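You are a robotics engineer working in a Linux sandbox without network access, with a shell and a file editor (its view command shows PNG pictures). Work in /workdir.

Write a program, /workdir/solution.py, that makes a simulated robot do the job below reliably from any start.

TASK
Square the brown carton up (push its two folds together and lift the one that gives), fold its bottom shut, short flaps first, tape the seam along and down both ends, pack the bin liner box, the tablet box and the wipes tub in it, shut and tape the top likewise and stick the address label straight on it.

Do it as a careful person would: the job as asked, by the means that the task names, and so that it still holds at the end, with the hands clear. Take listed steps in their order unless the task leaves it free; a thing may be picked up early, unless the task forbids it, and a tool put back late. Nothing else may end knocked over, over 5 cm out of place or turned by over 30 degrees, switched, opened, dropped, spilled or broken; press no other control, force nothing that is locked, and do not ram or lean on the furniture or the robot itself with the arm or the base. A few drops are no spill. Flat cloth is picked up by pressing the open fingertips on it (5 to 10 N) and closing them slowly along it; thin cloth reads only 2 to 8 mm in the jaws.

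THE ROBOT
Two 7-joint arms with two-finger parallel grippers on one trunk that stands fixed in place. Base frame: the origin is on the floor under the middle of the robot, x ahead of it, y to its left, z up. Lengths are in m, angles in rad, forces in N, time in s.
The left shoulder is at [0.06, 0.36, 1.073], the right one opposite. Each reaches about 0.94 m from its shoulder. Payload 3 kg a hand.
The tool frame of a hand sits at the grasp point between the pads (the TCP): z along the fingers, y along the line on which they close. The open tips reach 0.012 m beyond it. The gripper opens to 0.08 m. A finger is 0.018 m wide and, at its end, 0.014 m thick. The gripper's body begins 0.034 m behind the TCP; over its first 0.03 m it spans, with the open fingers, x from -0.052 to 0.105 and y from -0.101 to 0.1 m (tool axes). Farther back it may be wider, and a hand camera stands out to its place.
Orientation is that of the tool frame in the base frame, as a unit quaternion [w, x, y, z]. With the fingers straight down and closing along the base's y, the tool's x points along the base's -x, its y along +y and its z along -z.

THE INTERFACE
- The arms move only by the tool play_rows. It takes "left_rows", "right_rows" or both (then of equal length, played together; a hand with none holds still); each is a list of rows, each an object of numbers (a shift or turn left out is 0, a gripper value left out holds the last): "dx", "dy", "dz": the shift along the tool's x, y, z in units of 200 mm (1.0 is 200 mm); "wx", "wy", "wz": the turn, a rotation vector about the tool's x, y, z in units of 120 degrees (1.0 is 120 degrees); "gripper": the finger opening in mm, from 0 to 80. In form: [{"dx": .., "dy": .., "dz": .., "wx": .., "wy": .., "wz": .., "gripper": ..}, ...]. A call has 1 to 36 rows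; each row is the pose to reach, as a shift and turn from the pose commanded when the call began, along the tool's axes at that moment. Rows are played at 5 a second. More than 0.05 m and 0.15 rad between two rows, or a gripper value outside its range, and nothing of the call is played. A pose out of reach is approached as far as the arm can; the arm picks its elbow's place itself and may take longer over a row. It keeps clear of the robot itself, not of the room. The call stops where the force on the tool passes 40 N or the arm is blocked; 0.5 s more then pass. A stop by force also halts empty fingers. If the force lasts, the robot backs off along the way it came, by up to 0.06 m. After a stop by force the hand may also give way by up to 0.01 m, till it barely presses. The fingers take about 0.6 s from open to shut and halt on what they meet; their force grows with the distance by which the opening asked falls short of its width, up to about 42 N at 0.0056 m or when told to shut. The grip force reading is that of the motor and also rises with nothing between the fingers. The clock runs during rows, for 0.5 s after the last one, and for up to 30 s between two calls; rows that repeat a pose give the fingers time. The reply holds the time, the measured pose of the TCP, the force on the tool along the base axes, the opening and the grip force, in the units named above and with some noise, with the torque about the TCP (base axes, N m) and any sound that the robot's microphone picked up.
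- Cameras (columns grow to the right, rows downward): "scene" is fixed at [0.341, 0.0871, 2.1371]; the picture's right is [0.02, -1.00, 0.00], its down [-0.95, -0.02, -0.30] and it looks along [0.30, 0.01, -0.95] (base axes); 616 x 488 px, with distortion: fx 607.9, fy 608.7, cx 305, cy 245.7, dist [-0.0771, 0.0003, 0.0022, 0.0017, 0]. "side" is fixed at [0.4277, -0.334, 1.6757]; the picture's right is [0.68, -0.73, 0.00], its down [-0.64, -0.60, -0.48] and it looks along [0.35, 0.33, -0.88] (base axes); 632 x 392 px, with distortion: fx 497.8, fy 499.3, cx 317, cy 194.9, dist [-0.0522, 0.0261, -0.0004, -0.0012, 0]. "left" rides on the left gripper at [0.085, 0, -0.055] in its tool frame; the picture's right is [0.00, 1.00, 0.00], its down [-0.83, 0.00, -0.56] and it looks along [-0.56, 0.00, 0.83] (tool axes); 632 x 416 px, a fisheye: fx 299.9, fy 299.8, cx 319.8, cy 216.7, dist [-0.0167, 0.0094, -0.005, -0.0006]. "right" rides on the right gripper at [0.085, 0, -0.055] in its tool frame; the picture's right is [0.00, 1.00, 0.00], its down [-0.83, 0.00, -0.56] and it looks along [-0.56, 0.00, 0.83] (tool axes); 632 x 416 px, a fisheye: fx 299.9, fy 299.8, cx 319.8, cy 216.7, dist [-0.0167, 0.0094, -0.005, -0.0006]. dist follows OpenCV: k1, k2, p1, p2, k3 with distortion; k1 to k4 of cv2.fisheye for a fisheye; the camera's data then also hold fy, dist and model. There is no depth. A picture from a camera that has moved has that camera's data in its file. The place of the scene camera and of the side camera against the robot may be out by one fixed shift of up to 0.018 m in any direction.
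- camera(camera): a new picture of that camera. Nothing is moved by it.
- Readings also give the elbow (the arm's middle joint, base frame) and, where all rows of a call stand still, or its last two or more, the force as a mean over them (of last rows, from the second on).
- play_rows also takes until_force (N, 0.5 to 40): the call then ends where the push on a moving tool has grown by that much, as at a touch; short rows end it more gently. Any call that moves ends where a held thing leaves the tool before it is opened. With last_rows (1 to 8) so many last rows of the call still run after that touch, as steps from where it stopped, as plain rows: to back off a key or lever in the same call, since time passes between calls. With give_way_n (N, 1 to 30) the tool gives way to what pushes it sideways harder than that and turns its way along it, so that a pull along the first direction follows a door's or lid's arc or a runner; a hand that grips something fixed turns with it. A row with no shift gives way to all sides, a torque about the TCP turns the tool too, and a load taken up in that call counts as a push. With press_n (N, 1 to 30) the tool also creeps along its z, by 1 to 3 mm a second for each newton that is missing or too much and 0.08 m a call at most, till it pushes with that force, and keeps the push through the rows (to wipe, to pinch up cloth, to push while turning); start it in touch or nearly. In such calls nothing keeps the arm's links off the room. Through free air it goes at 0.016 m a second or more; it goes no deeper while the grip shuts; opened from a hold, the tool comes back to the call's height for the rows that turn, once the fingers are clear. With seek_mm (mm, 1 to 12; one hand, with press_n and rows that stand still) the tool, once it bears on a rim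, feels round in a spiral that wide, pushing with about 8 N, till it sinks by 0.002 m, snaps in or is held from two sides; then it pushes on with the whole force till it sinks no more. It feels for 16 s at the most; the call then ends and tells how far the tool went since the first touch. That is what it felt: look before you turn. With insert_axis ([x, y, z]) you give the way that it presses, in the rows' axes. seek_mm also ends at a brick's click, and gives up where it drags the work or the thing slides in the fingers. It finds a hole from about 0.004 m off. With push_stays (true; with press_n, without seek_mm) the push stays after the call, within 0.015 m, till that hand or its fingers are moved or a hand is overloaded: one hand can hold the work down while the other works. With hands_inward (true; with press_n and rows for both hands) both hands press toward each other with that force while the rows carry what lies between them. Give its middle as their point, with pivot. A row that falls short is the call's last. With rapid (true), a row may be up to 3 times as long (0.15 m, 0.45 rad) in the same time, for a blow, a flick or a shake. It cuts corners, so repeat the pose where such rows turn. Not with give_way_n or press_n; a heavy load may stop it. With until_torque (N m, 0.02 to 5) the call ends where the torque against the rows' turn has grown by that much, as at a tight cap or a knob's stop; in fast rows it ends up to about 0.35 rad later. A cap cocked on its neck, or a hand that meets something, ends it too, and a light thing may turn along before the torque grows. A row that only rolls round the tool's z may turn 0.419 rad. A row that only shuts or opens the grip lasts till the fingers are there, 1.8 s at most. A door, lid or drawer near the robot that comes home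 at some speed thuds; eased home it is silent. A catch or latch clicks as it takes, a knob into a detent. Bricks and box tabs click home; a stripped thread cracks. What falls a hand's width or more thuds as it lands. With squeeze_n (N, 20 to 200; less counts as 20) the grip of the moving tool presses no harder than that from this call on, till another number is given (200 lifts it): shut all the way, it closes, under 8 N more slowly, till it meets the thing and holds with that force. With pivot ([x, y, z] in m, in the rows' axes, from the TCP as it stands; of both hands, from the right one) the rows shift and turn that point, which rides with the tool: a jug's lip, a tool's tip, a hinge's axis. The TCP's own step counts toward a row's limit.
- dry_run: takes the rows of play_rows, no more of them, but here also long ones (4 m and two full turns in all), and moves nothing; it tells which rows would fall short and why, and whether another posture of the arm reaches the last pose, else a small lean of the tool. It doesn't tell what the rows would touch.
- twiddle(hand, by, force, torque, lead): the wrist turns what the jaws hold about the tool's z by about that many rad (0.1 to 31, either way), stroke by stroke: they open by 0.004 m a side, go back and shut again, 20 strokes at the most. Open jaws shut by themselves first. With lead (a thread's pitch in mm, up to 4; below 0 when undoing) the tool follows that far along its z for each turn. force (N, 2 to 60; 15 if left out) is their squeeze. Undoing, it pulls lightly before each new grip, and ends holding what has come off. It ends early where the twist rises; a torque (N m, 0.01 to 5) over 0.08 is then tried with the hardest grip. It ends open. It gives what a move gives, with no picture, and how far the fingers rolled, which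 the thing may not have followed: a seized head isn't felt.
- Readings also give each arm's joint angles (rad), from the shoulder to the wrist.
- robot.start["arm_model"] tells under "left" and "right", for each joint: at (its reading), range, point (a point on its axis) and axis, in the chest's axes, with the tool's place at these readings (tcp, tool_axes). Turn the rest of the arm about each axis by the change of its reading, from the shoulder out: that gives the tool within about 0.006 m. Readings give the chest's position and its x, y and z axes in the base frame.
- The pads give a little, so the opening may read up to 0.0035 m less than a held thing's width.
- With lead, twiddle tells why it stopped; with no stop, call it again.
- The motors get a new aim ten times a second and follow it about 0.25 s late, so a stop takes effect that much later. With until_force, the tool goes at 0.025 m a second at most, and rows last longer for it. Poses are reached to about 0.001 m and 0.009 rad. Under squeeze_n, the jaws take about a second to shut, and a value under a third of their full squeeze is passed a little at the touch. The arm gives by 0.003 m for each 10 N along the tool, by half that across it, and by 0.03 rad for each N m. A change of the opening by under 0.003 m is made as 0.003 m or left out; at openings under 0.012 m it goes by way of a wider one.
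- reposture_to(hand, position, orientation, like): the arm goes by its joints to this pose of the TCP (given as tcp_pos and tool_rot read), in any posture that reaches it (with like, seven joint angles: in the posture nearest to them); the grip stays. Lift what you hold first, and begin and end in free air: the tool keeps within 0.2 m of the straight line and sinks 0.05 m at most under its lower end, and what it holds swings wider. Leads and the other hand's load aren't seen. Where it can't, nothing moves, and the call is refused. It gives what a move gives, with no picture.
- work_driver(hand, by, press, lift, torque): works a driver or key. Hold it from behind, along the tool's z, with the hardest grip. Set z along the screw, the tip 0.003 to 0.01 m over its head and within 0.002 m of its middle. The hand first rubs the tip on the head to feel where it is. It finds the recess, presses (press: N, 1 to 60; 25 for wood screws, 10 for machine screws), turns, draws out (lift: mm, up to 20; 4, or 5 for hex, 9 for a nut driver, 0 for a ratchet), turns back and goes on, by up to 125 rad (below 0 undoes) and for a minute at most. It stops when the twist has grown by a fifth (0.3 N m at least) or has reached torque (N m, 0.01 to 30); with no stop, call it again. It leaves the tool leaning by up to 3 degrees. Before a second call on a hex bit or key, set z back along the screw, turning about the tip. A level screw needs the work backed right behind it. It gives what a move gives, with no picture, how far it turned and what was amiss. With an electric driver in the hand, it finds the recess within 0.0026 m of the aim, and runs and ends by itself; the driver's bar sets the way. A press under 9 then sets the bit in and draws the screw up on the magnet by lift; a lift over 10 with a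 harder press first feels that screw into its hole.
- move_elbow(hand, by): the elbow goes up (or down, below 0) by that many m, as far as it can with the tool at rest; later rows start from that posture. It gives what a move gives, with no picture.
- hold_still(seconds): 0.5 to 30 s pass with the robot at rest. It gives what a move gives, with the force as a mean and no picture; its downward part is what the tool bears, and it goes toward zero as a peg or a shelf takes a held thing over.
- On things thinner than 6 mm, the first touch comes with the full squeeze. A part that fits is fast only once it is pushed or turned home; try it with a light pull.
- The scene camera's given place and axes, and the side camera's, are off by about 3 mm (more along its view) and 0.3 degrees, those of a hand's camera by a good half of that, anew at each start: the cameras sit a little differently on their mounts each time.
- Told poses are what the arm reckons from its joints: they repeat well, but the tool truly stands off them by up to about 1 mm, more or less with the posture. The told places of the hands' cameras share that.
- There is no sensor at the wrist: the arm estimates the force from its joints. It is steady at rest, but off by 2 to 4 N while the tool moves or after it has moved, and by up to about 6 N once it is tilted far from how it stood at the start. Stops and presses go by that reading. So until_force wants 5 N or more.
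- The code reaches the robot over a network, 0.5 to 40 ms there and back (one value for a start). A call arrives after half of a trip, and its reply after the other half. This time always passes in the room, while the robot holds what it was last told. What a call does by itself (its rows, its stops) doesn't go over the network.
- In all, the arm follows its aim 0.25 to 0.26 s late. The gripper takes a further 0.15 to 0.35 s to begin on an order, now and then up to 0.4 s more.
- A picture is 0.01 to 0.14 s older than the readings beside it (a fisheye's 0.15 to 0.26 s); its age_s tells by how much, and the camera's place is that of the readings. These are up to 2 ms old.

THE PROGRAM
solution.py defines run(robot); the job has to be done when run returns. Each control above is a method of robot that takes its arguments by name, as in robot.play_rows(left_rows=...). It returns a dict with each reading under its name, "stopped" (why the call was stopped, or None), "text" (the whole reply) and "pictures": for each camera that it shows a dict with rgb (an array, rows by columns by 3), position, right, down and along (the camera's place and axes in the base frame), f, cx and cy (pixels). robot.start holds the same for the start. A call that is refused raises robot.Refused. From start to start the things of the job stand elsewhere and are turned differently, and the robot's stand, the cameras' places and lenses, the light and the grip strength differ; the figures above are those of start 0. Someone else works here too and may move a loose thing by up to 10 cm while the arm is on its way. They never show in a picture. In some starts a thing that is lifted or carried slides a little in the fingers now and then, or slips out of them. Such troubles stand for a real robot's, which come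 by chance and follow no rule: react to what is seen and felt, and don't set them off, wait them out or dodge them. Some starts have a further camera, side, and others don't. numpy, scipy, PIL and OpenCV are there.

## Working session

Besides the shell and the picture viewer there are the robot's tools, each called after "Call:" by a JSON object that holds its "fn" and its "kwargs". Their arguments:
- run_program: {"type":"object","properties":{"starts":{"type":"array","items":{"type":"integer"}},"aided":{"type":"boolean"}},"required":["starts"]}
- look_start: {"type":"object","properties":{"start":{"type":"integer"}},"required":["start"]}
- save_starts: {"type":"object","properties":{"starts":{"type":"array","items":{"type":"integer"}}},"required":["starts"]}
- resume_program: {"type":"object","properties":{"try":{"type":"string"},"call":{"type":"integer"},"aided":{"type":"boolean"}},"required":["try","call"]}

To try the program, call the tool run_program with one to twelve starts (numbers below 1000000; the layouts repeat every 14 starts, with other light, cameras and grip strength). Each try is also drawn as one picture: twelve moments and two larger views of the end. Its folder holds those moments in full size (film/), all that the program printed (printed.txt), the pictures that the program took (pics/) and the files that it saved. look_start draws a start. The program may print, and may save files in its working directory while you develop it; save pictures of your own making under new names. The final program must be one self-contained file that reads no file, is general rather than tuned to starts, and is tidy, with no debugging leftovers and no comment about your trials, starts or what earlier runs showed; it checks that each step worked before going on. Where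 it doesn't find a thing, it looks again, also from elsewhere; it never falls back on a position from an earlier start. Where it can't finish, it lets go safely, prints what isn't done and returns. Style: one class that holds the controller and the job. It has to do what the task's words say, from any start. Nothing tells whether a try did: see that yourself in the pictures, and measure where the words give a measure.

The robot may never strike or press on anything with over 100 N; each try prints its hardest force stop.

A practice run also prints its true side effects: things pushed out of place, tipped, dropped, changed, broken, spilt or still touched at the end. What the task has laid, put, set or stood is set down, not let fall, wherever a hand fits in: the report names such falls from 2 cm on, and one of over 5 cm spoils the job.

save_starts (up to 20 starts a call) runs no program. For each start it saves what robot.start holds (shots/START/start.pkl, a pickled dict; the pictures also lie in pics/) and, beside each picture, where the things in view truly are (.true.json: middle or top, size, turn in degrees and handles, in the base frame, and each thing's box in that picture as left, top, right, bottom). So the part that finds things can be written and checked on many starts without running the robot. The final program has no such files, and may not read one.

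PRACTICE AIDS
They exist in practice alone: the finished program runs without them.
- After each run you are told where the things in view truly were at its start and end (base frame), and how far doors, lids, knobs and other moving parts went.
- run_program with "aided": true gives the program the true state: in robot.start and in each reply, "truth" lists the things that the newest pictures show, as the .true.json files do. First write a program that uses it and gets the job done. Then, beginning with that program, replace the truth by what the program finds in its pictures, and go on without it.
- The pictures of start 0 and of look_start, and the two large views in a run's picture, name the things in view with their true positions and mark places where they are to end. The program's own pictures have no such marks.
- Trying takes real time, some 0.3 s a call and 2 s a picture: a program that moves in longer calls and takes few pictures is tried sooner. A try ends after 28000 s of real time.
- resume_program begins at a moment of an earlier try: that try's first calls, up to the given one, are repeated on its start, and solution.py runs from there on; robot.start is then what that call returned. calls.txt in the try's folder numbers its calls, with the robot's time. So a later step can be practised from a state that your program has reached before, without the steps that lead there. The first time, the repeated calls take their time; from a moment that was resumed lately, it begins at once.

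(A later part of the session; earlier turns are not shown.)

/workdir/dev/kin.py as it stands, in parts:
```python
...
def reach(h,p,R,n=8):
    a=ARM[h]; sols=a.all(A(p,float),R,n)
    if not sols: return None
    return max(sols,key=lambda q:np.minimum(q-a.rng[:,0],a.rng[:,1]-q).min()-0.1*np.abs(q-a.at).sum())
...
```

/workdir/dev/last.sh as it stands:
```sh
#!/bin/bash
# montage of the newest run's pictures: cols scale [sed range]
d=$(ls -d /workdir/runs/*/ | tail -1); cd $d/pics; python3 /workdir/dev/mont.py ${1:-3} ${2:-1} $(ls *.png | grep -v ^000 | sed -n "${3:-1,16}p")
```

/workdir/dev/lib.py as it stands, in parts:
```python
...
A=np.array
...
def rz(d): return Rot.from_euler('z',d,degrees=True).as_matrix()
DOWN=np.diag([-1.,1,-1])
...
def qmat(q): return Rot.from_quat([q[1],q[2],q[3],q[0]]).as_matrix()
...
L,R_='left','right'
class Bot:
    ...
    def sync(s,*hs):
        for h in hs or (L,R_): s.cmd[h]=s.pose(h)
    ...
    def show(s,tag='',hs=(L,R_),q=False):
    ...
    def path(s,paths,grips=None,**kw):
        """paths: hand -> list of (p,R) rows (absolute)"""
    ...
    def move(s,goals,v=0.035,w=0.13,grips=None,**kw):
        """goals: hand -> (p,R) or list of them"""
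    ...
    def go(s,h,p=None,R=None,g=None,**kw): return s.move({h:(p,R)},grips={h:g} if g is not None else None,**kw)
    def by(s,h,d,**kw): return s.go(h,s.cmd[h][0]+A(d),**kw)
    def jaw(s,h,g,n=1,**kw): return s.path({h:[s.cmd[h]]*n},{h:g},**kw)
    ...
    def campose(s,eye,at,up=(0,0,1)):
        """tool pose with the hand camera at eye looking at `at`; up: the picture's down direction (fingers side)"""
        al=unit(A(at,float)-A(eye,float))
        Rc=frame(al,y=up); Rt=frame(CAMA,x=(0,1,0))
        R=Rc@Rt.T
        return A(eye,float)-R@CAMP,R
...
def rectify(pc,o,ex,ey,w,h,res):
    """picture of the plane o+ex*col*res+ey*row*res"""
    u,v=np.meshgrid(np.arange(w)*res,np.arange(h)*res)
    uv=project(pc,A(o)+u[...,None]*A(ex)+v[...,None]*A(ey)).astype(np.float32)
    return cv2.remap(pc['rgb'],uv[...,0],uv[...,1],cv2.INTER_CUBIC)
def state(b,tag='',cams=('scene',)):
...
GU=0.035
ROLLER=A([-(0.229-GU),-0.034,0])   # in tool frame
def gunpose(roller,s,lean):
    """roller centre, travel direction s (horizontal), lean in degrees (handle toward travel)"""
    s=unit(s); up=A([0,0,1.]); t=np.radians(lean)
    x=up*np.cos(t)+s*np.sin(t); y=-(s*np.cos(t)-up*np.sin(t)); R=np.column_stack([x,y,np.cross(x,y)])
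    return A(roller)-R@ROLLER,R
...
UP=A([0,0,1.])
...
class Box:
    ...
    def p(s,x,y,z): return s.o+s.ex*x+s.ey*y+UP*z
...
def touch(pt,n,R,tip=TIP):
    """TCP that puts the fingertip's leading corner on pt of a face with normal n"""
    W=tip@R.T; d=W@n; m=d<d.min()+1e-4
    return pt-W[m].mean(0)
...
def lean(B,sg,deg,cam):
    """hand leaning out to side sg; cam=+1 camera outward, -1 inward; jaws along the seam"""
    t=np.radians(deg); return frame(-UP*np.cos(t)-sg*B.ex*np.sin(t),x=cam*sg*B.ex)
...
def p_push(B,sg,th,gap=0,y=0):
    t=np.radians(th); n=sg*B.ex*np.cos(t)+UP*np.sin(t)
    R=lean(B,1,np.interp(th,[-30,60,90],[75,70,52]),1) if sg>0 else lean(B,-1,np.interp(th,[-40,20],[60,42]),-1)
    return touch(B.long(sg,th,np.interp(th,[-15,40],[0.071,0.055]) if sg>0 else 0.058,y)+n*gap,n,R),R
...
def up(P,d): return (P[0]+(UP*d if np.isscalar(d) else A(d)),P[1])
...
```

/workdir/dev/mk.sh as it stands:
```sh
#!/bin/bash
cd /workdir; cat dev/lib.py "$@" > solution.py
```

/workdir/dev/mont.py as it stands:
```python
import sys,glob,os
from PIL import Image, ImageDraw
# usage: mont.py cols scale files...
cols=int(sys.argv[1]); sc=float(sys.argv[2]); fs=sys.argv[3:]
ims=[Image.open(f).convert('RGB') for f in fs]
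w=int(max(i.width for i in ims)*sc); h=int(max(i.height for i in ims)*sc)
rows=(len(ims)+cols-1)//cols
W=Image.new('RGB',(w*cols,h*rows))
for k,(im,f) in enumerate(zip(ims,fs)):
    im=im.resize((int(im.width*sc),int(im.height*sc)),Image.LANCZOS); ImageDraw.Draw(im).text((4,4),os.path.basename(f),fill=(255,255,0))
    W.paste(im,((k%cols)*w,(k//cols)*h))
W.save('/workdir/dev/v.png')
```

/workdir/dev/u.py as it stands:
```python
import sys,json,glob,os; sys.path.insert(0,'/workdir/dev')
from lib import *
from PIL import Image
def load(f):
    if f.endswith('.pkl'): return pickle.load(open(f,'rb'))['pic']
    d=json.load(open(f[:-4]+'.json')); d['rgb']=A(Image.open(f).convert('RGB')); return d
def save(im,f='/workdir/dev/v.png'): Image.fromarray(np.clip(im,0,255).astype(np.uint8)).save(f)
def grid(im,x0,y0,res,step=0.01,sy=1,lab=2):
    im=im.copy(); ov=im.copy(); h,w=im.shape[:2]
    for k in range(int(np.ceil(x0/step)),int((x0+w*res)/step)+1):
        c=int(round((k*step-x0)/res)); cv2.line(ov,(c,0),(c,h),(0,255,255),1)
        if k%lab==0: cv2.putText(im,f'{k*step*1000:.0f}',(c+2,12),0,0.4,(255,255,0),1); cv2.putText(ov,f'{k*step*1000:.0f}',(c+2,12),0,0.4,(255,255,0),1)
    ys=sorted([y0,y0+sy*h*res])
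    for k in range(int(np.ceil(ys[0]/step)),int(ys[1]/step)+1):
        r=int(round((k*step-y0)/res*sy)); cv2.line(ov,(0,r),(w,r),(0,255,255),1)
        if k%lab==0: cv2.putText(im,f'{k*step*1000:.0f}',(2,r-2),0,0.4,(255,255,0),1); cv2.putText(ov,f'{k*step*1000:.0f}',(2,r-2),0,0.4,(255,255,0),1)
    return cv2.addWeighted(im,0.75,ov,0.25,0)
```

View /workdir/dev/v.png

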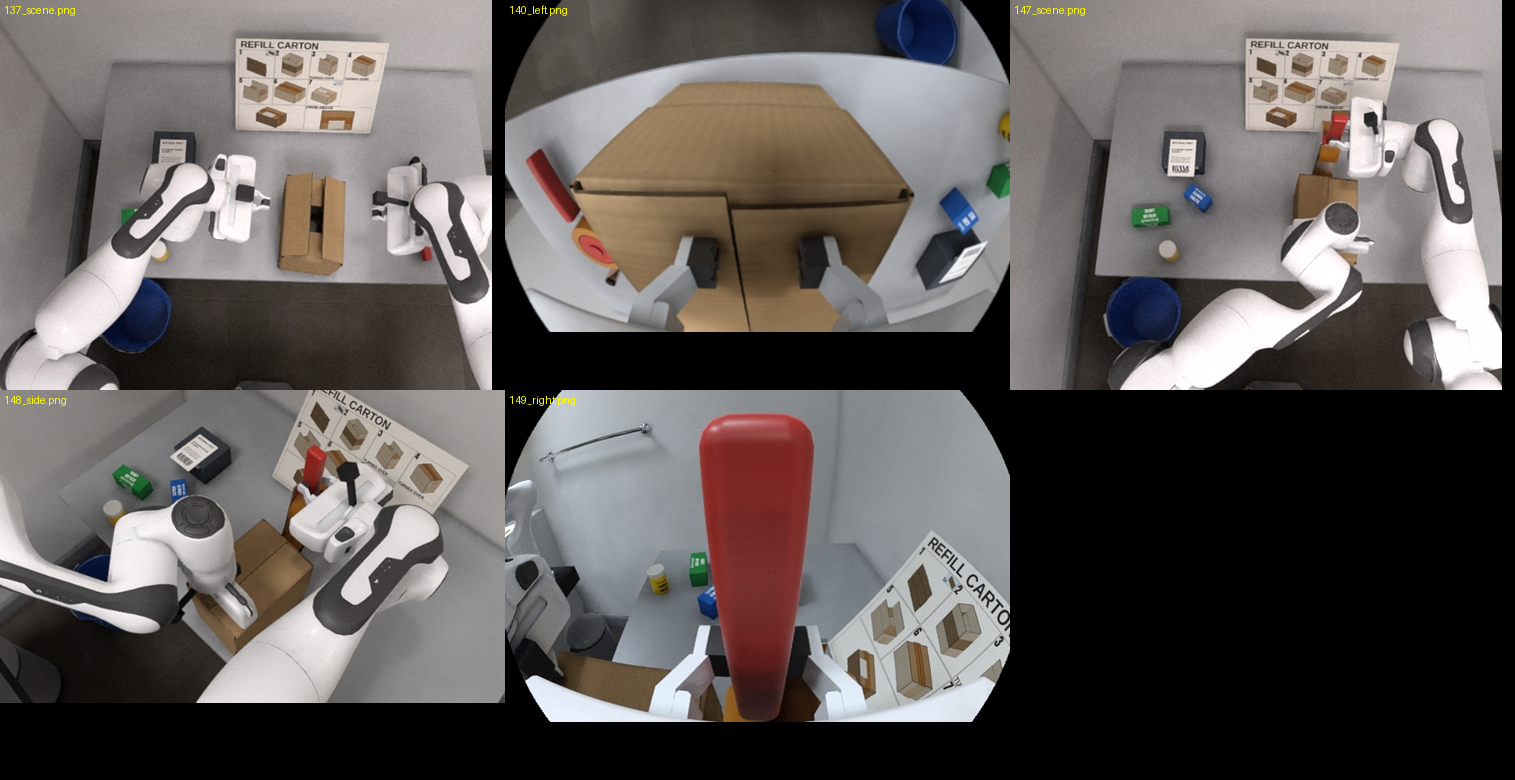

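```bash
cd /workdir/dev; cat > e1.py <<'E'
def run(robot):
    b=Bot(robot); B=Box([0.679,-0.0935],87,0.9265); ROLLER[0]-=0.007
    b.sync(R_)
    def G(y,z,le=0): return gunpose(B.p(0,y,z),B.ey,le)
    b.go(R_,*G(-0.138,-0.05),v=0.01); b.show('near',q=True)
    for y in (-0.130,-0.126,-0.122,-0.118,-0.114):
        b.path({R_:[G(y,-0.05)]*3}); b.show(f'y{y}',q=True)
    state(b,'press',('scene','side'))
    b.path({R_:[G(-0.117,z) for z in np.linspace(-0.045,-0.005,9)]}); b.show('up',q=True); state(b,'up',('scene',))
    b.path({R_:[G(-0.11-0.008*np.cos(a),0.008*np.sin(a)) for a in np.radians([0,30,60,90])]+[G(y,0.009) for y in np.linspace(-0.105,-0.06,8)]}); b.show('top',q=True); state(b,'top',('scene','side'))
E
./mk.sh dev/e1.py
```

```text
(no output)
```

Call:
{"fn": "resume_program", "kwargs": {"try": "030_start0", "call": 114, "aided": true}}

```text
start 0: the program ran to its end; ended at 251 s after 13 calls; force stops 0; side effects: parcel back bottom is still touched; parcel front bottom is still touched; parcel gun is still touched; picture: runs/031_start0/film.png
truly, at the start (base frame, m): brown carton middle [0.74, 0.025, 0.752], turned -90.0 degrees; bin liner box middle [0.708, 0.396, 0.772], turned 97.0 degrees; brown carton inside top [0.695, 0.025, 0.828], turned -90.0 degrees; tablet box middle [0.768, 0.261, 0.775], turned -127.0 degrees; wipes tub middle [0.607, 0.333, 0.785], turned 42.0 degrees; address label middle [0.875, 0.31, 0.825], turned -90.0 degrees; brown carton back bottom flap middle [0.651, -0.125, 0.761], turned to 0.0 degrees (shut 90.0, open 0.0); brown carton front bottom flap middle [0.651, 0.025, 0.752], turned to 0.0 degrees (shut 90.0, open 0.0); brown carton left bottom flap middle [0.655, 0.06, 0.758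], turned to 0.0 degrees (shut 90.0, open 0.0)
truly, at the end (base frame, m): brown carton middle [0.672, -0.17, 0.877], turned -3.0 degrees; bin liner box middle [0.708, 0.396, 0.772], turned 97.0 degrees; brown carton inside top [0.675, -0.093, 0.921], turned -3.0 degrees; tablet box middle [0.768, 0.261, 0.775], turned -127.0 degrees; wipes tub middle [0.607, 0.333, 0.785], turned 42.0 degrees; address label middle [0.875, 0.31, 0.825], turned -90.0 degrees; brown carton left bottom flap middle [0.605, -0.091, 0.923], turned to 89.7 degrees (shut 90.0, open 0.0); brown carton left wall middle [0.567, -0.088, 0.876], turned to 87.4 degrees (shut 90.0, open 0.0); brown carton back bottom flap middle [0.684, -0.055, 0.927], turned to 90.0 degrees (shut 90.0, open 0.0); brown carton front bottom flap middle [0.673, -0.132, 0.927], turned to 89.9 degrees (shut 90.0, open 0.0); red tape gun middle [0.811, -0.102, 1.077], turned -5.0 degrees; brown carton back wall middle [0.686, -0.017, 0.877], turned to 92.6 degrees (shut 90.0, open 0.0); brown carton left top flap middle [0.567, -0.088, 0.791], turned to -0.0 degrees (shut 90.0, open 0.0); brown carton right bottom flap middle [0.752, -0.095, 0.924], turned to 89.7 degrees (shut 90.0, open 0.0); brown carton back top flap middle [0.686, -0.017, 0.788], turned to 0.6 degrees (shut 90.0, open 0.0); brown carton front top flap middle [0.672, -0.169, 0.788], turned to 1.4 degrees (shut 90.0, open 0.0)
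truly, parts that move: brown carton back bottom flap turns from 90 (shut) to 0 (open) degrees: 0 at the start, 0 to 90.3 on the way, 90 at the end; brown carton front bottom flap turns from 90 (shut) to 0 (open) degrees: 0 at the start, 0 to 90 on the way, 89.9 at the end; brown carton left bottom flap turns from 90 (shut) to 0 (open) degrees: 0 at the start, 0 to 90 on the way, 89.7 at the end; brown carton back wall turns from 90 (shut) to 0 (open) degrees: 92.5 at the start, 92.3 to 92.6 on the way, 92.6 at the end; brown carton right bottom flap turns from 90 (shut) to 0 (open) degrees: 90 at the start, 88.7 to 90 on the way, 89.7 at the end; brown carton left wall turns from 90 (shut) to 0 (open) degrees: 87.5 at the start, 87.4 to 87.7 on the way, 87.4 at the end; brown carton right wall turns from 90 (shut) to 0 (open) degrees: 87.5 at the start, 87.4 to 87.7 on the way, 87.4 at the end; brown carton back top flap turns from 90 (shut) to 0 (open) degrees: 6.5 at the start, 0.5 to 6.5 on the way, 0.6 at the end
near t=240 |l [598 -79 941] e[0.0 0.0 0.0] F[-2.8 -0.9 12.0] w35.7 T[0.14 -0.10 -0.05] q[0.52 0.58 0.20 1.59 -0.13 0.98 0.69] |r [851 -103 1076] e[-0.2 -0.6 -1.9] F[-2.9 0.0 -4.3] w21.9 T[0.12 -0.10 -0.03] q[0.18 1.03 -0.22 0.92 1.79 1.53 1.21]
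y-0.13 t=241 |l [598 -79 941] e[0.0 0.0 0.0] F[-3.5 -0.6 12.5] w35.7 T[0.14 -0.10 -0.01] q[0.52 0.58 0.20 1.59 -0.13 0.98 0.69] |r [842 -102 1077] e[-0.5 -0.3 -0.7] F[-2.9 -0.9 -3.9] w21.9 T[0.10 -0.10 -0.12] q[0.19 0.98 -0.22 1.00 1.79 1.53 1.18]
y-0.126 t=242 |l [598 -79 941] e[0.0 0.0 0.0] F[-3.4 -0.6 12.6] w35.7 T[0.14 -0.10 -0.03] q[0.52 0.58 0.20 1.59 -0.13 0.98 0.69] |r [838 -103 1077] e[-0.5 -0.8 -0.3] F[-3.1 -1.0 -3.9] w21.9 T[0.08 -0.11 -0.15] q[0.20 0.96 -0.22 1.03 1.78 1.54 1.16]
y-0.122 t=244 |l [598 -79 941] e[0.0 0.0 0.0] F[-3.6 -0.5 12.7] w35.7 T[0.14 -0.09 -0.02] q[0.52 0.58 0.20 1.59 -0.13 0.98 0.69] |r [835 -103 1077] e[0.3 -0.9 -0.7] F[-0.7 -1.8 -4.2] w21.9 T[0.00 -0.57 -0.14] q[0.20 0.94 -0.22 1.07 1.78 1.53 1.14]
y-0.118 t=245 |l [598 -79 941] e[0.0 0.0 0.0] F[-3.7 -0.2 12.7] w35.7 T[0.14 -0.10 -0.01] q[0.52 0.58 0.20 1.59 -0.13 0.98 0.69] |r [832 -103 1077] e[0.8 -1.4 -0.2] F[1.1 -1.1 -4.4] w21.9 T[0.16 -0.99 -0.25] q[0.20 0.92 -0.22 1.10 1.78 1.53 1.11]
y-0.114 t=246 |l [598 -79 941] e[0.0 0.0 0.0] F[-3.9 -0.2 12.7] w35.7 T[0.13 -0.09 -0.01] q[0.52 0.58 0.20 1.59 -0.13 0.98 0.69] |r [829 -103 1077] e[1.9 -1.5 -0.6] F[3.0 -1.2 -4.6] w21.9 T[0.13 -1.29 -0.28] q[0.21 0.90 -0.22 1.13 1.78 1.53 1.09]
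   front [0.672, -0.17, 0.876] -3.0 t90 lW=87.4 bW=92.6 lB=89.7 rB=89.7 fB=89.9 bB=90.0 fT=1.4 bT=0.6 
up t=248 |l [598 -79 941] e[0.0 0.0 0.0] F[-3.5 -0.4 12.1] w35.7 T[0.12 -0.10 -0.02] q[0.52 0.58 0.20 1.59 -0.13 0.98 0.69] |r [830 -102 1122] e[0.3 -1.1 -0.6] F[0.6 -1.8 -5.1] w22.0 T[0.12 -1.01 -0.36] q[0.20 0.86 -0.21 1.10 1.76 1.52 1.17]
   >> heard: rip, rip
   front [0.672, -0.17, 0.876] -3.0 t90 lW=87.4 bW=92.6 lB=89.7 rB=89.7 fB=89.9 bB=90.0 fT=1.4 bT=0.6 
top t=251 |l [598 -79 941] e[-0.5 0.0 0.0] F[-5.3 0.1 13.5] w35.7 T[0.17 -0.07 -0.02] q[0.52 0.58 0.20 1.59 -0.13 0.98 0.69] |r [775 -100 1138] e[2.2 -2.0 1.0] F[5.1 -0.2 -2.2] w26.6 T[0.08 -1.86 -0.34] q[0.27 0.63 -0.25 1.44 1.76 1.52 1.03]
   front [0.672, -0.17, 0.877] -3.0 t90 lW=87.4 bW=92.6 lB=89.7 rB=89.7 fB=89.9 bB=90.0 fT=1.4 bT=0.6
```

```bash
cd /workdir; dev/last.sh 3 0.8 1,6
```

```text
(no output)
```

View /workdir/dev/v.png

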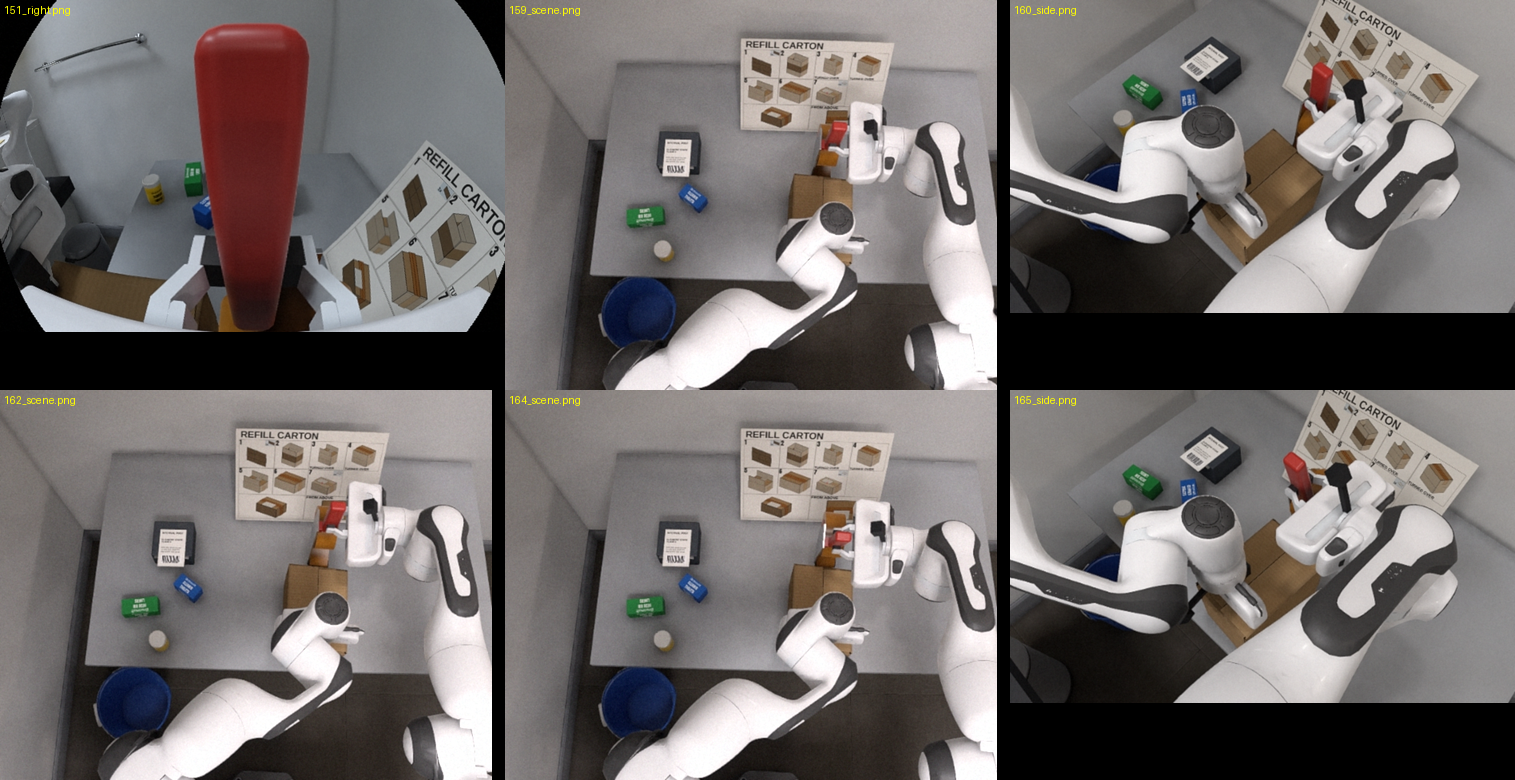

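```bash
cd /workdir/dev
sed -i 's/-(0.229-GU)/-(0.235-GU)/' lib.py; cat > e1.py <<'E'
def run(robot):
    b=Bot(robot); B=Box([0.679,-0.0935],87,0.9265); ROLLER[0]-=0.007
    def G(y,z,le=0): return gunpose(B.p(0,y,z),B.ey,le)
    b.cmd[R_]=G(-0.117,-0.011)
    b.path({R_:[G(-0.118,-0.005),G(-0.119,0.002),G(-0.119,0.009),G(-0.117,0.015),G(-0.112,0.018),G(-0.104,0.018),G(-0.098,0.018)]}); b.show('over',q=True)
    for z in (0.015,0.013,0.011):
        b.path({R_:[G(-0.098,z)]*3}); b.show(f'z{z}',[R_],q=True)
    b.path({R_:[G(y,0.012) for y in np.linspace(-0.095,-0.065,8)]}); b.show('top',q=True); state(b,'top',('scene','side'))
    b.by(L,UP*0.03); b.move({L:[up(p_push(B,1,90,0,0.0),A([0,0.06,0.06]))]},grips={L:0}); state(b,'free',('scene','left'))
    R=lean(B,1,45,1); P=(touch(B.p(0.052,0.02,0.00175),UP,R),R)
    b.move({L:up(P,0.01)}); b.sync(L); b.move({L:up(P,-0.006)},v=0.005); b.show('anchor')
    b.path({R_:[G(y,0.012) for y in np.linspace(-0.06,0.09,20)]}); b.show('along',q=True); state(b,'along',('scene','side'))
E
./mk.sh dev/e1.py; tail -6 ../runs/031_start0/calls.txt
```

```text
122 245.8 s camera
123 248.2 s play_rows
124 248.2 s camera
125 251.1 s play_rows
126 251.2 s camera
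127 251.2 s camera
```

Call:
{"fn": "resume_program", "kwargs": {"try": "031_start0", "call": 124, "aided": true}}

```text
start 0: the program ran to its end; ended at 267 s after 16 calls; force stops 0; side effects: parcel back bottom is still touched; parcel gun is still touched; picture: runs/032_start0/film.png
truly, at the start (base frame, m): brown carton middle [0.74, 0.025, 0.752], turned -90.0 degrees; bin liner box middle [0.708, 0.396, 0.772], turned 97.0 degrees; brown carton inside top [0.695, 0.025, 0.828], turned -90.0 degrees; tablet box middle [0.768, 0.261, 0.775], turned -127.0 degrees; wipes tub middle [0.607, 0.333, 0.785], turned 42.0 degrees; address label middle [0.875, 0.31, 0.825], turned -90.0 degrees; brown carton back bottom flap middle [0.651, -0.125, 0.761], turned to 0.0 degrees (shut 90.0, open 0.0); brown carton front bottom flap middle [0.651, 0.025, 0.752], turned to 0.0 degrees (shut 90.0, open 0.0); brown carton left bottom flap middle [0.655, 0.06, 0.758], turned to 0.0 degrees (shut 90.0, open 0.0)
truly, at the end (base frame, m): brown carton middle [0.672, -0.17, 0.876], turned -3.0 degrees; bin liner box middle [0.708, 0.396, 0.772], turned 97.0 degrees; brown carton inside top [0.676, -0.093, 0.921], turned -3.0 degrees; tablet box middle [0.768, 0.261, 0.775], turned -127.0 degrees; wipes tub middle [0.607, 0.333, 0.785], turned 42.0 degrees; address label middle [0.875, 0.31, 0.825], turned -90.0 degrees; brown carton back bottom flap middle [0.684, -0.055, 0.927], turned to 90.3 degrees (shut 90.0, open 0.0); brown carton back wall middle [0.686, -0.017, 0.876], turned to 92.6 degrees (shut 90.0, open 0.0); brown carton left bottom flap middle [0.605, -0.091, 0.923], turned to 90.0 degrees (shut 90.0, open 0.0); red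 tape gun middle [0.64, -0.091, 1.082], turned 93.0 degrees; brown carton front bottom flap middle [0.674, -0.132, 0.927], turned to 90.3 degrees (shut 90.0, open 0.0); brown carton right bottom flap middle [0.753, -0.095, 0.923], turned to 90.0 degrees (shut 90.0, open 0.0); brown carton left wall middle [0.567, -0.088, 0.876], turned to 87.4 degrees (shut 90.0, open 0.0); brown carton right wall middle [0.791, -0.099, 0.876], turned to 87.4 degrees (shut 90.0, open 0.0); brown carton back top flap middle [0.686, -0.017, 0.788], turned to 0.6 degrees (shut 90.0, open 0.0); brown carton left top flap middle [0.567, -0.088, 0.791], turned to -0.0 degrees (shut 90.0, open 0.0)
truly, parts that move: brown carton back bottom flap turns from 90 (shut) to 0 (open) degrees: 0 at the start, 0 to 90.3 on the way, 90.3 at the end; brown carton front bottom flap turns from 90 (shut) to 0 (open) degrees: 0 at the start, 0 to 90.3 on the way, 90.3 at the end; brown carton left bottom flap turns from 90 (shut) to 0 (open) degrees: 0 at the start, 0 to 90 on the way, 90 at the end; brown carton left wall turns from 90 (shut) to 0 (open) degrees: 87.4 at the start, 87.4 to 87.4 on the way, 87.4 at the end; brown carton back wall turns from 90 (shut) to 0 (open) degrees: 92.6 at the start, 92.6 to 92.6 on the way, 92.6 at the end; brown carton left top flap turns from 90 (shut) to 0 (open) degrees: -0 at the start, -0 to -0 on the way, -0 at the end; brown carton right bottom flap turns from 90 (shut) to 0 (open) degrees: 89.7 at the start, 89.7 to 90 on the way, 90 at the end; brown carton back top flap turns from 90 (shut) to 0 (open) degrees: 0.5 at the start, 0.5 to 1.1 on the way, 0.6 at the end
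over t=250 |l [598 -79 941] e[0.0 0.1 0.0] F[-3.2 -0.7 12.1] w35.7 T[0.14 -0.08 0.00] q[0.52 0.58 0.20 1.59 -0.13 0.98 0.69] |r [811 -102 1151] e[-0.0 -1.3 -0.9] F[-3.7 -0.4 -4.0] w21.9 T[0.17 -0.17 -0.20] q[0.24 0.75 -0.25 1.22 1.77 1.54 1.19]
z0.015 t=251 |r [810 -102 1148] e[-0.5 -1.2 -0.1] F[-3.6 -0.5 -2.0] w21.9 T[0.13 -0.11 -0.21] q[0.24 0.76 -0.25 1.22 1.77 1.54 1.19]
z0.013 t=252 |r [810 -102 1148] e[-0.8 -1.1 1.8] F[-3.1 -0.6 2.9] w21.9 T[0.09 -0.09 -0.21] q[0.24 0.75 -0.25 1.22 1.77 1.54 1.19]
   >> heard: rip
z0.011 t=254 |r [810 -101 1148] e[-0.5 -1.0 3.4] F[-2.8 -1.0 6.1] w21.9 T[0.02 0.01 -0.17] q[0.24 0.76 -0.25 1.22 1.77 1.54 1.19]
top t=256 |l [598 -79 941] e[0.1 0.1 -0.4] F[-2.3 -0.9 11.2] w35.9 T[0.20 -0.12 0.01] q[0.52 0.58 0.20 1.59 -0.13 0.98 0.69] |r [777 -99 1148] e[-0.5 -0.5 2.4] F[-1.9 -1.1 3.5] w21.9 T[0.10 -0.12 -0.03] q[0.27 0.63 -0.24 1.41 1.75 1.53 1.11]
   >> heard: rip
   front [0.672, -0.17, 0.876] -3.0 t90 lW=87.4 bW=92.6 lB=90.0 rB=90.0 fB=90.3 bB=90.3 fT=1.3 bT=0.7 
   front [0.672, -0.169, 0.876] -3.0 t90 lW=87.4 bW=92.6 lB=90.0 rB=90.0 fB=90.3 bB=90.3 bT=1.1 
anchor t=262 |l [662 -38 943] e[0.0 0.2 6.3] F[-3.1 2.1 16.5] w0.0 |r [777 -99 1148] e[-0.6 -0.5 2.3] F[-3.1 -1.5 3.6] w21.9
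along t=266 |l [662 -38 943] e[-0.1 0.0 6.3] F[-2.5 1.5 16.0] w0.0 T[0.02 0.00 0.00] q[-0.31 0.85 0.95 1.76 0.17 0.53 -1.41] |r [622 -91 1148] e[-0.7 -0.4 2.3] F[-2.8 -1.1 5.1] w21.9 T[0.01 0.03 -0.21] q[0.33 0.17 -0.20 2.06 1.71 1.45 0.91]
   >> heard: rip, rip, rip
   front [0.672, -0.17, 0.876] -3.0 t90 lW=87.4 bW=92.6 lB=90.0 rB=90.0 fB=90.3 bB=90.3 bT=0.6
```

```bash
cd /workdir; dev/last.sh 3 0.8 2,7
```

```text
(no output)
```

View /workdir/dev/v.png

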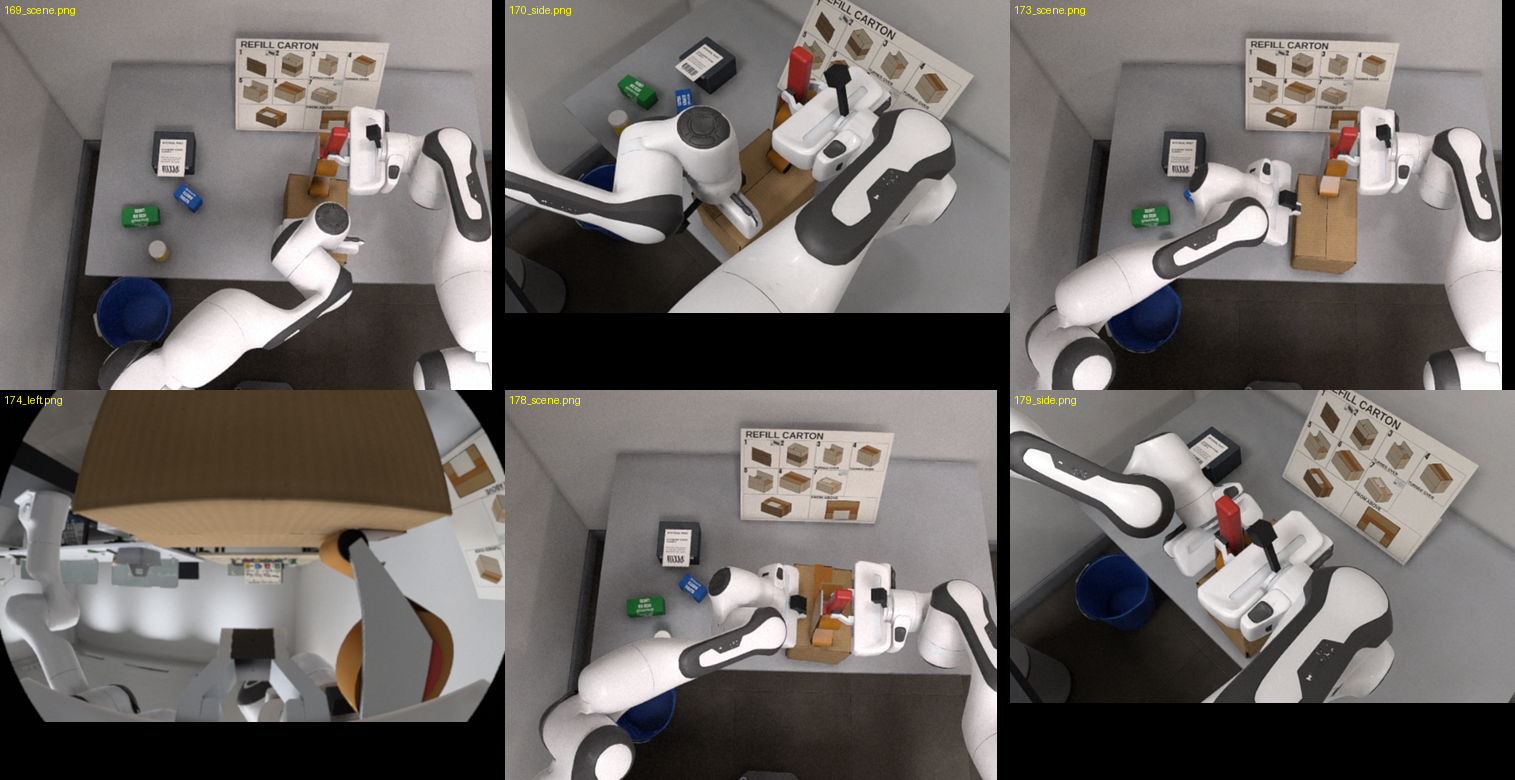

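```bash
cd /workdir; cat > dev/t.py <<'E'
from u import *
import glob
f=sorted(glob.glob('/workdir/runs/032_start0/p*left*.pkl'))[0]
d=pickle.load(open(f,'rb')); pc=d['pic']; r=d['reply']
p=A(r['right_tcp_pos']); R=qmat(r['right_tool_rot'])
ims=[]
for dz in (0.0,0.026):
    # u = -tool x, v = tool y ; picture: cols = v, rows = u
    o=p+R@[-(0.10-0.028),-0.08,dz]
    im=rectify(pc,o,R[:,1],-R[:,0],640,640,0.00025); ims.append(grid(im,-0.08,0.10,0.00025))
save(np.hstack(ims))
E
python3 dev/t.py
```

```text
(no output)
```

View /workdir/dev/v.png

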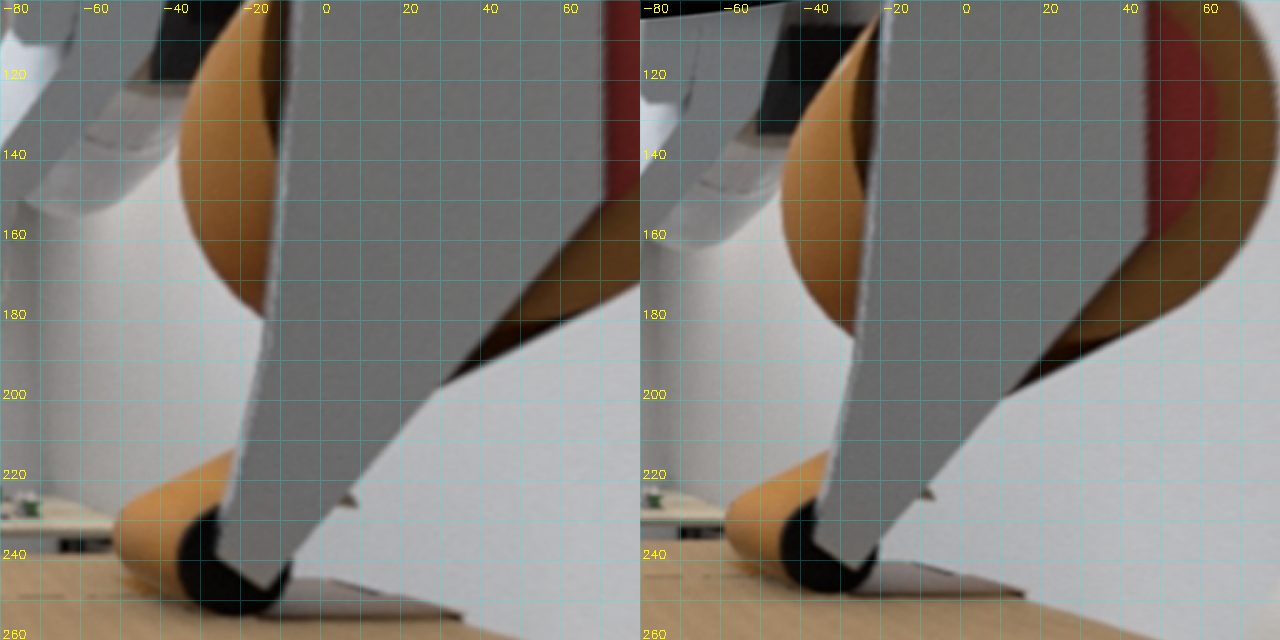

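```bash
cd /workdir/dev; cat > e1.py <<'E'
def run(robot):
    b=Bot(robot); B=Box([0.679,-0.0935],87,0.9265); ROLLER[0]-=0.007
    def G(y,z,le=0): return gunpose(B.p(0,y,z),B.ey,le)
    b.cmd[R_]=G(0.09,0.012)
    b.path({R_:[G(0.09+0.01*t,0.012-0.003*t,50*t) for t in np.linspace(0,1,14)[1:]]}); b.show('lean',[R_],q=True)
    b.path({R_:[G(y,z,50) for y,z in ((0.106,0.010),(0.112,0.011),(0.118,0.010),(0.123,0.006),(0.125,0.0),(0.124,-0.006),(0.122,-0.012))]}); b.show('edge',[R_],q=True)
    b.path({R_:[G(0.119,z,50) for z in np.linspace(-0.018,-0.06,8)]}); b.show('down',q=True); state(b,'down',('scene','side'))
    for le in (44,38,32,26,20,14):
        al=np.radians(90-le); d=max(0.012,0.028*np.cos(np.radians(113)-al))
        b.path({R_:[G(0.107+d,-0.06,le)]*3}); b.show(f'le{le}',[R_],q=True)
    b.path({R_:[G(0.135+0.008*i,-0.06-0.002*i,14) for i in range(6)]}); b.show('away',q=True)
    b.by(R_,[-0.03,-0.1,0.0]); b.show('away2',[R_]); state(b,'away',('scene','side'))
E
./mk.sh dev/e1.py; tail -2 ../runs/032_start0/calls.txt
```

```text
139 266.5 s camera
140 266.5 s camera
```

Call:
{"fn": "resume_program", "kwargs": {"try": "032_start0", "call": 140, "aided": true}}

```text
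start 0: the program ran to its end; ended at 283 s after 15 calls; force stops 0; side effects: parcel back bottom is still touched; parcel gun is still touched; picture: runs/033_start0/film.png
truly, at the start (base frame, m): brown carton middle [0.74, 0.025, 0.752], turned -90.0 degrees; bin liner box middle [0.708, 0.396, 0.772], turned 97.0 degrees; brown carton inside top [0.695, 0.025, 0.828], turned -90.0 degrees; tablet box middle [0.768, 0.261, 0.775], turned -127.0 degrees; wipes tub middle [0.607, 0.333, 0.785], turned 42.0 degrees; address label middle [0.875, 0.31, 0.825], turned -90.0 degrees; brown carton back bottom flap middle [0.651, -0.125, 0.761], turned to 0.0 degrees (shut 90.0, open 0.0); brown carton front bottom flap middle [0.651, 0.025, 0.752], turned to 0.0 degrees (shut 90.0, open 0.0); brown carton left bottom flap middle [0.655, 0.06, 0.758], turned to 0.0 degrees (shut 90.0, open 0.0)
truly, at the end (base frame, m): brown carton middle [0.681, -0.169, 0.876], turned -1.0 degrees; bin liner box middle [0.708, 0.396, 0.772], turned 97.0 degrees; brown carton inside top [0.681, -0.092, 0.921], turned -1.0 degrees; tablet box middle [0.768, 0.261, 0.775], turned -127.0 degrees; wipes tub middle [0.607, 0.333, 0.785], turned 42.0 degrees; address label middle [0.875, 0.31, 0.825], turned -90.0 degrees; brown carton back bottom flap middle [0.688, -0.053, 0.927], turned to 90.3 degrees (shut 90.0, open 0.0); brown carton back wall middle [0.689, -0.015, 0.876], turned to 92.5 degrees (shut 90.0, open 0.0); brown carton left bottom flap middle [0.611, -0.093, 0.923], turned to 90.0 degrees (shut 90.0, open 0.0); red tape gun middle [0.489, -0.186, 1.006], turned -7.0 degrees; brown carton front bottom flap middle [0.681, -0.13, 0.927],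 turned to 90.3 degrees (shut 90.0, open 0.0); brown carton right bottom flap middle [0.758, -0.091, 0.923], turned to 90.0 degrees (shut 90.0, open 0.0); brown carton left wall middle [0.573, -0.09, 0.876], turned to 87.5 degrees (shut 90.0, open 0.0); brown carton right wall middle [0.796, -0.093, 0.876], turned to 87.5 degrees (shut 90.0, open 0.0); brown carton back top flap middle [0.689, -0.015, 0.788], turned to 0.2 degrees (shut 90.0, open 0.0); brown carton left top flap middle [0.573, -0.091, 0.791], turned to -0.0 degrees (shut 90.0, open 0.0)
truly, parts that move: brown carton back bottom flap turns from 90 (shut) to 0 (open) degrees: 0 at the start, 0 to 90.3 on the way, 90.3 at the end; brown carton front bottom flap turns from 90 (shut) to 0 (open) degrees: 0 at the start, 0 to 90.3 on the way, 90.3 at the end; brown carton left bottom flap turns from 90 (shut) to 0 (open) degrees: 0 at the start, 0 to 90 on the way, 90 at the end; brown carton left wall turns from 90 (shut) to 0 (open) degrees: 87.4 at the start, 87.4 to 87.5 on the way, 87.5 at the end; brown carton back wall turns from 90 (shut) to 0 (open) degrees: 92.6 at the start, 92.5 to 92.6 on the way, 92.5 at the end; brown carton left top flap turns from 90 (shut) to 0 (open) degrees: -0 at the start, -0 to -0 on the way, -0 at the end; brown carton right bottom flap turns from 90 (shut) to 0 (open) degrees: 89.7 at the start, 89.7 to 90 on the way, 90 at the end; brown carton back top flap turns from 90 (shut) to 0 (open) degrees: 0.6 at the start, 0.2 to 1.1 on the way, 0.2 at the end
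lean t=270 |r [442 -82 1095] e[-0.3 -1.1 0.5] F[-3.4 -1.1 2.8] w21.9 T[-0.08 -0.80 -0.26] q[0.37 -0.22 -0.13 2.65 1.78 1.36 -0.21]
   >> heard: rip
edge t=272 |r [419 -80 1072] e[-1.4 -0.5 -1.6] F[-8.0 -0.6 -4.0] w21.9 T[-0.02 0.66 -0.13] q[0.43 -0.23 -0.18 2.72 1.80 1.36 -0.24]
down t=274 |l [663 -38 943] e[0.9 0.0 -0.1] F[-0.1 0.1 15.6] w0.0 T[0.08 -0.03 0.05] q[-0.31 0.85 0.95 1.76 0.17 0.53 -1.41] |r [422 -80 1024] e[-1.4 -0.3 -1.5] F[-9.4 0.3 -3.6] w21.9 T[0.07 0.89 -0.24] q[0.42 -0.08 -0.19 2.70 1.82 1.42 -0.35]
   >> heard: rip
   front [0.674, -0.17, 0.876] -2.0 t90 lW=87.4 bW=92.6 lB=90.0 rB=90.0 fB=90.3 bB=90.3 bT=0.7 
le44 t=275 |r [440 -81 1037] e[-1.5 -0.3 -1.9] F[-8.0 -0.3 -5.0] w21.9 T[0.10 0.59 -0.28] q[0.42 -0.08 -0.19 2.66 1.80 1.41 -0.21]
   >> heard: snap
le38 t=276 |r [456 -82 1050] e[-2.3 0.3 -0.5] F[-12.9 -1.2 0.5] w21.9 T[-0.20 0.78 -0.40] q[0.41 -0.07 -0.19 2.61 1.79 1.40 -0.06]
le32 t=277 |r [472 -82 1061] e[-3.7 0.9 0.6] F[-16.0 -0.2 3.8] w22.0 T[-0.11 0.81 -0.32] q[0.41 -0.06 -0.20 2.56 1.77 1.41 0.08]
le26 t=278 |r [489 -82 1071] e[-4.6 1.5 3.9] F[-21.0 0.1 13.9] w22.2 T[-0.11 0.89 -0.25] q[0.40 -0.03 -0.20 2.51 1.76 1.42 0.22]
le20 t=279 |r [509 -83 1080] e[-4.1 1.9 7.1] F[-19.5 0.9 17.8] w23.2 T[0.12 0.72 -0.18] q[0.39 0.00 -0.21 2.44 1.75 1.44 0.35]
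le14 t=280 |r [529 -83 1085] e[-3.8 2.5 9.6] F[-19.8 0.6 22.3] w23.9 T[0.11 0.88 -0.26] q[0.38 0.04 -0.21 2.38 1.75 1.45 0.48]
away t=282 |l [665 -37 944] e[3.0 0.8 0.3] F[3.7 0.6 14.2] w0.0 T[0.07 -0.18 0.11] q[-0.31 0.85 0.95 1.76 0.17 0.53 -1.41] |r [487 -84 1064] e[0.1 -0.6 -1.6] F[-4.3 -1.4 -5.0] w21.9 T[0.25 -0.06 -0.09] q[0.39 -0.03 -0.20 2.52 1.77 1.42 0.38]
away2 t=283 |r [457 -184 1064] e[-0.1 -0.5 -1.4] F[-3.0 -0.7 -4.7] w21.9
   front [0.681, -0.169, 0.876] -1.0 t90 lW=87.5 bW=92.5 lB=90.0 rB=90.0 fB=90.3 bB=90.3
```

```bash
cd /workdir/dev
cat >> lib.py <<'E'
def putgun(b,hp,yaw,du=0):
    R=rz(yaw)@DOWN; hp=A(hp)+rz(yaw)@[GU+du,0,0]
    b.move({R_:[([0.55,-0.33,1.15],None),(hp+[0,0,0.28],R),(hp+[0,0,0.02],R)]}); b.by(R_,[0,0,-0.03],until_force=6,v=0.004); b.show('gundown',[R_]); b.jaw(R_,60); b.by(R_,[0,0,0.2])
E
cat > e1.py <<'E'
def run(robot):
    b=Bot(robot); B=Box([0.685,-0.092],89,0.9265); b.sync()
    b.by(L,[0,0.03,0.06]); b.go(L,[0.5,0.2,1.15],DOWN,g=80)
    putgun(b,[0.66,-0.419,0.779],10,-0.007); T=state(b,'taped',('scene','side')); print(list(T))
    b.go(R_,*b.campose(B.p(0,0.26,0.10),B.p(0,0.113,-0.03),up=(0,1,0))); b.show('look',[R_]); state(b,'near',('right',))
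    b.go(R_,[0.6,-0.2,1.15],DOWN)
    b.go(R_,*b.campose(B.p(0,-0.2,0.12),B.p(0,-0.113,-0.03),up=(0,-1,0))); b.show('look',[R_]); state(b,'far',('right',))
E
./mk.sh dev/e1.py; tail -1 ../runs/033_start0/calls.txt; cat > t.py <<'E'
from kin import *
B=Box([0.685,-0.092],89,0.9265)
for e,a,u in ((B.p(0,0.26,0.10),B.p(0,0.113,-0.03),(0,1,0)),(B.p(0,-0.2,0.12),B.p(0,-0.113,-0.03),(0,-1,0))):
    P=Bot.campose(None,e,a,u); print(P,reach(R_,*P))
E
python3 t.py
```

```text
155 283.4 s camera
(array([ 0.4953, -0.0495,  0.9643]), array([[-0.4303, -0.6625,  0.6131],
       [-0.8185,  0.    , -0.5744],
       [ 0.3806, -0.749 , -0.5423]])) [ 0.6376  0.2257  0.2672  2.2018 -1.1623  1.2403  0.3355]
(array([ 0.838 , -0.1339,  0.9655]), array([[ 0.2864,  0.8651, -0.4119],
       [ 0.821 ,  0.    ,  0.5709],
       [ 0.4939, -0.5017, -0.7102]])) None
```

```bash
cd /workdir/dev; python3 - <<'E'
s=open('e1.py').read().split('\n')
open('e1.py','w').write('\n'.join(s[:5])+"\n    b.go(R_,[0.5,-0.3,1.15],DOWN)\n")
E
./mk.sh dev/e1.py
```

```text
(no output)
```

Call:
{"fn": "resume_program", "kwargs": {"try": "033_start0", "call": 155, "aided": true}}

```text
start 0: the program ran to its end; ended at 306 s after 11 calls; force stops 0; side effects: none; picture: runs/034_start0/film.png
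truly, at the start (base frame, m): brown carton middle [0.74, 0.025, 0.752], turned -90.0 degrees; bin liner box middle [0.708, 0.396, 0.772], turned 97.0 degrees; brown carton inside top [0.695, 0.025, 0.828], turned -90.0 degrees; tablet box middle [0.768, 0.261, 0.775], turned -127.0 degrees; wipes tub middle [0.607, 0.333, 0.785], turned 42.0 degrees; address label middle [0.875, 0.31, 0.825], turned -90.0 degrees; brown carton back bottom flap middle [0.651, -0.125, 0.761], turned to 0.0 degrees (shut 90.0, open 0.0); brown carton front bottom flap middle [0.651, 0.025, 0.752], turned to 0.0 degrees (shut 90.0, open 0.0); brown carton left bottom flap middle [0.655, 0.06, 0.758], turned to 0.0 degrees (shut 90.0, open 0.0)
truly, at the end (base frame, m): brown carton middle [0.678, -0.167, 0.876], turned 0.0 degrees; bin liner box middle [0.708, 0.396, 0.772], turned 97.0 degrees; brown carton inside top [0.679, -0.09, 0.921], turned 0.0 degrees; tablet box middle [0.768, 0.261, 0.775], turned -127.0 degrees; wipes tub middle [0.607, 0.333, 0.785], turned 42.0 degrees; address label middle [0.875, 0.31, 0.825], turned -90.0 degrees; brown carton left bottom flap middle [0.608, -0.091, 0.923], turned to 90.0 degrees (shut 90.0, open 0.0); brown carton front bottom flap middle [0.679, -0.129, 0.927], turned to 90.3 degrees (shut 90.0, open 0.0); brown carton left wall middle [0.57, -0.089, 0.876], turned to 87.5 degrees (shut 90.0, open 0.0); brown carton back bottom flap middle [0.685, -0.052, 0.927], turned to 90.3 degrees (shut 90.0, open 0.0); brown carton back wall middle [0.686, -0.013, 0.876], turned to 92.5 degrees (shut 90.0, open 0.0); brown carton right bottom flap middle [0.756, -0.089, 0.923], turned to 90.0 degrees (shut 90.0, open 0.0); brown carton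 left top flap middle [0.57, -0.089, 0.792], turned to -0.0 degrees (shut 90.0, open 0.0); brown carton front top flap middle [0.678, -0.166, 0.788], turned to 0.8 degrees (shut 90.0, open 0.0)
truly, parts that move: brown carton back bottom flap turns from 90 (shut) to 0 (open) degrees: 0 at the start, 0 to 90.3 on the way, 90.3 at the end; brown carton front bottom flap turns from 90 (shut) to 0 (open) degrees: 0 at the start, 0 to 90.3 on the way, 90.3 at the end; brown carton left bottom flap turns from 90 (shut) to 0 (open) degrees: 0 at the start, 0 to 90 on the way, 90 at the end; brown carton back wall turns from 90 (shut) to 0 (open) degrees: 92.6 at the start, 92.5 to 92.6 on the way, 92.5 at the end; brown carton right bottom flap turns from 90 (shut) to 0 (open) degrees: 90 at the start, 90 to 90 on the way, 90 at the end; brown carton left wall turns from 90 (shut) to 0 (open) degrees: 87.4 at the start, 87.4 to 87.5 on the way, 87.5 at the end; brown carton right wall turns from 90 (shut) to 0 (open) degrees: 87.4 at the start, 87.4 to 87.5 on the way, 87.5 at the end; brown carton back top flap turns from 90 (shut) to 0 (open) degrees: 0.6 at the start, 0.2 to 0.7 on the way, 0.5 at the end
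gundown t=297 |r [688 -415 779] e[0.0 0.0 0.0] F[0.2 -0.3 -4.1] w21.9
   >> stopped in row 8 (right hand): the force on the tool changed by as much as was asked; the commanded pose now l
   front [0.678, -0.167, 0.876] 0.0 t90 lW=87.5 bW=92.5 lB=90.0 rB=90.0 fB=90.3 bB=90.3 fT=0.8 
['brown carton', 'bin liner box', 'brown carton inside', 'tablet box', 'address label', 'red tape gun', 'brown carton front bottom flap', 'brown carton front top flap', 'brown carton right bottom flap', 'brown carton left bottom flap', 'brown carton right wall', 'brown carton left wall', 'brown carton back bottom flap', 'brown carton back wall', 'brown carton left top flap', 'brown carton back top flap', 'wipes tub']
look t=303 |r [495 -48 963] e[-0.0 1.6 -0.9] F[-2.4 0.3 0.7] w59.9
   front [0.678, -0.167, 0.876] 0.0 t90 lW=87.5 bW=92.5 lB=90.0 rB=90.0 fB=90.3 bB=90.3 fT=0.8
```

```bash
cd /workdir; dev/last.sh 3 1 2,4
```

```text
(no output)
```

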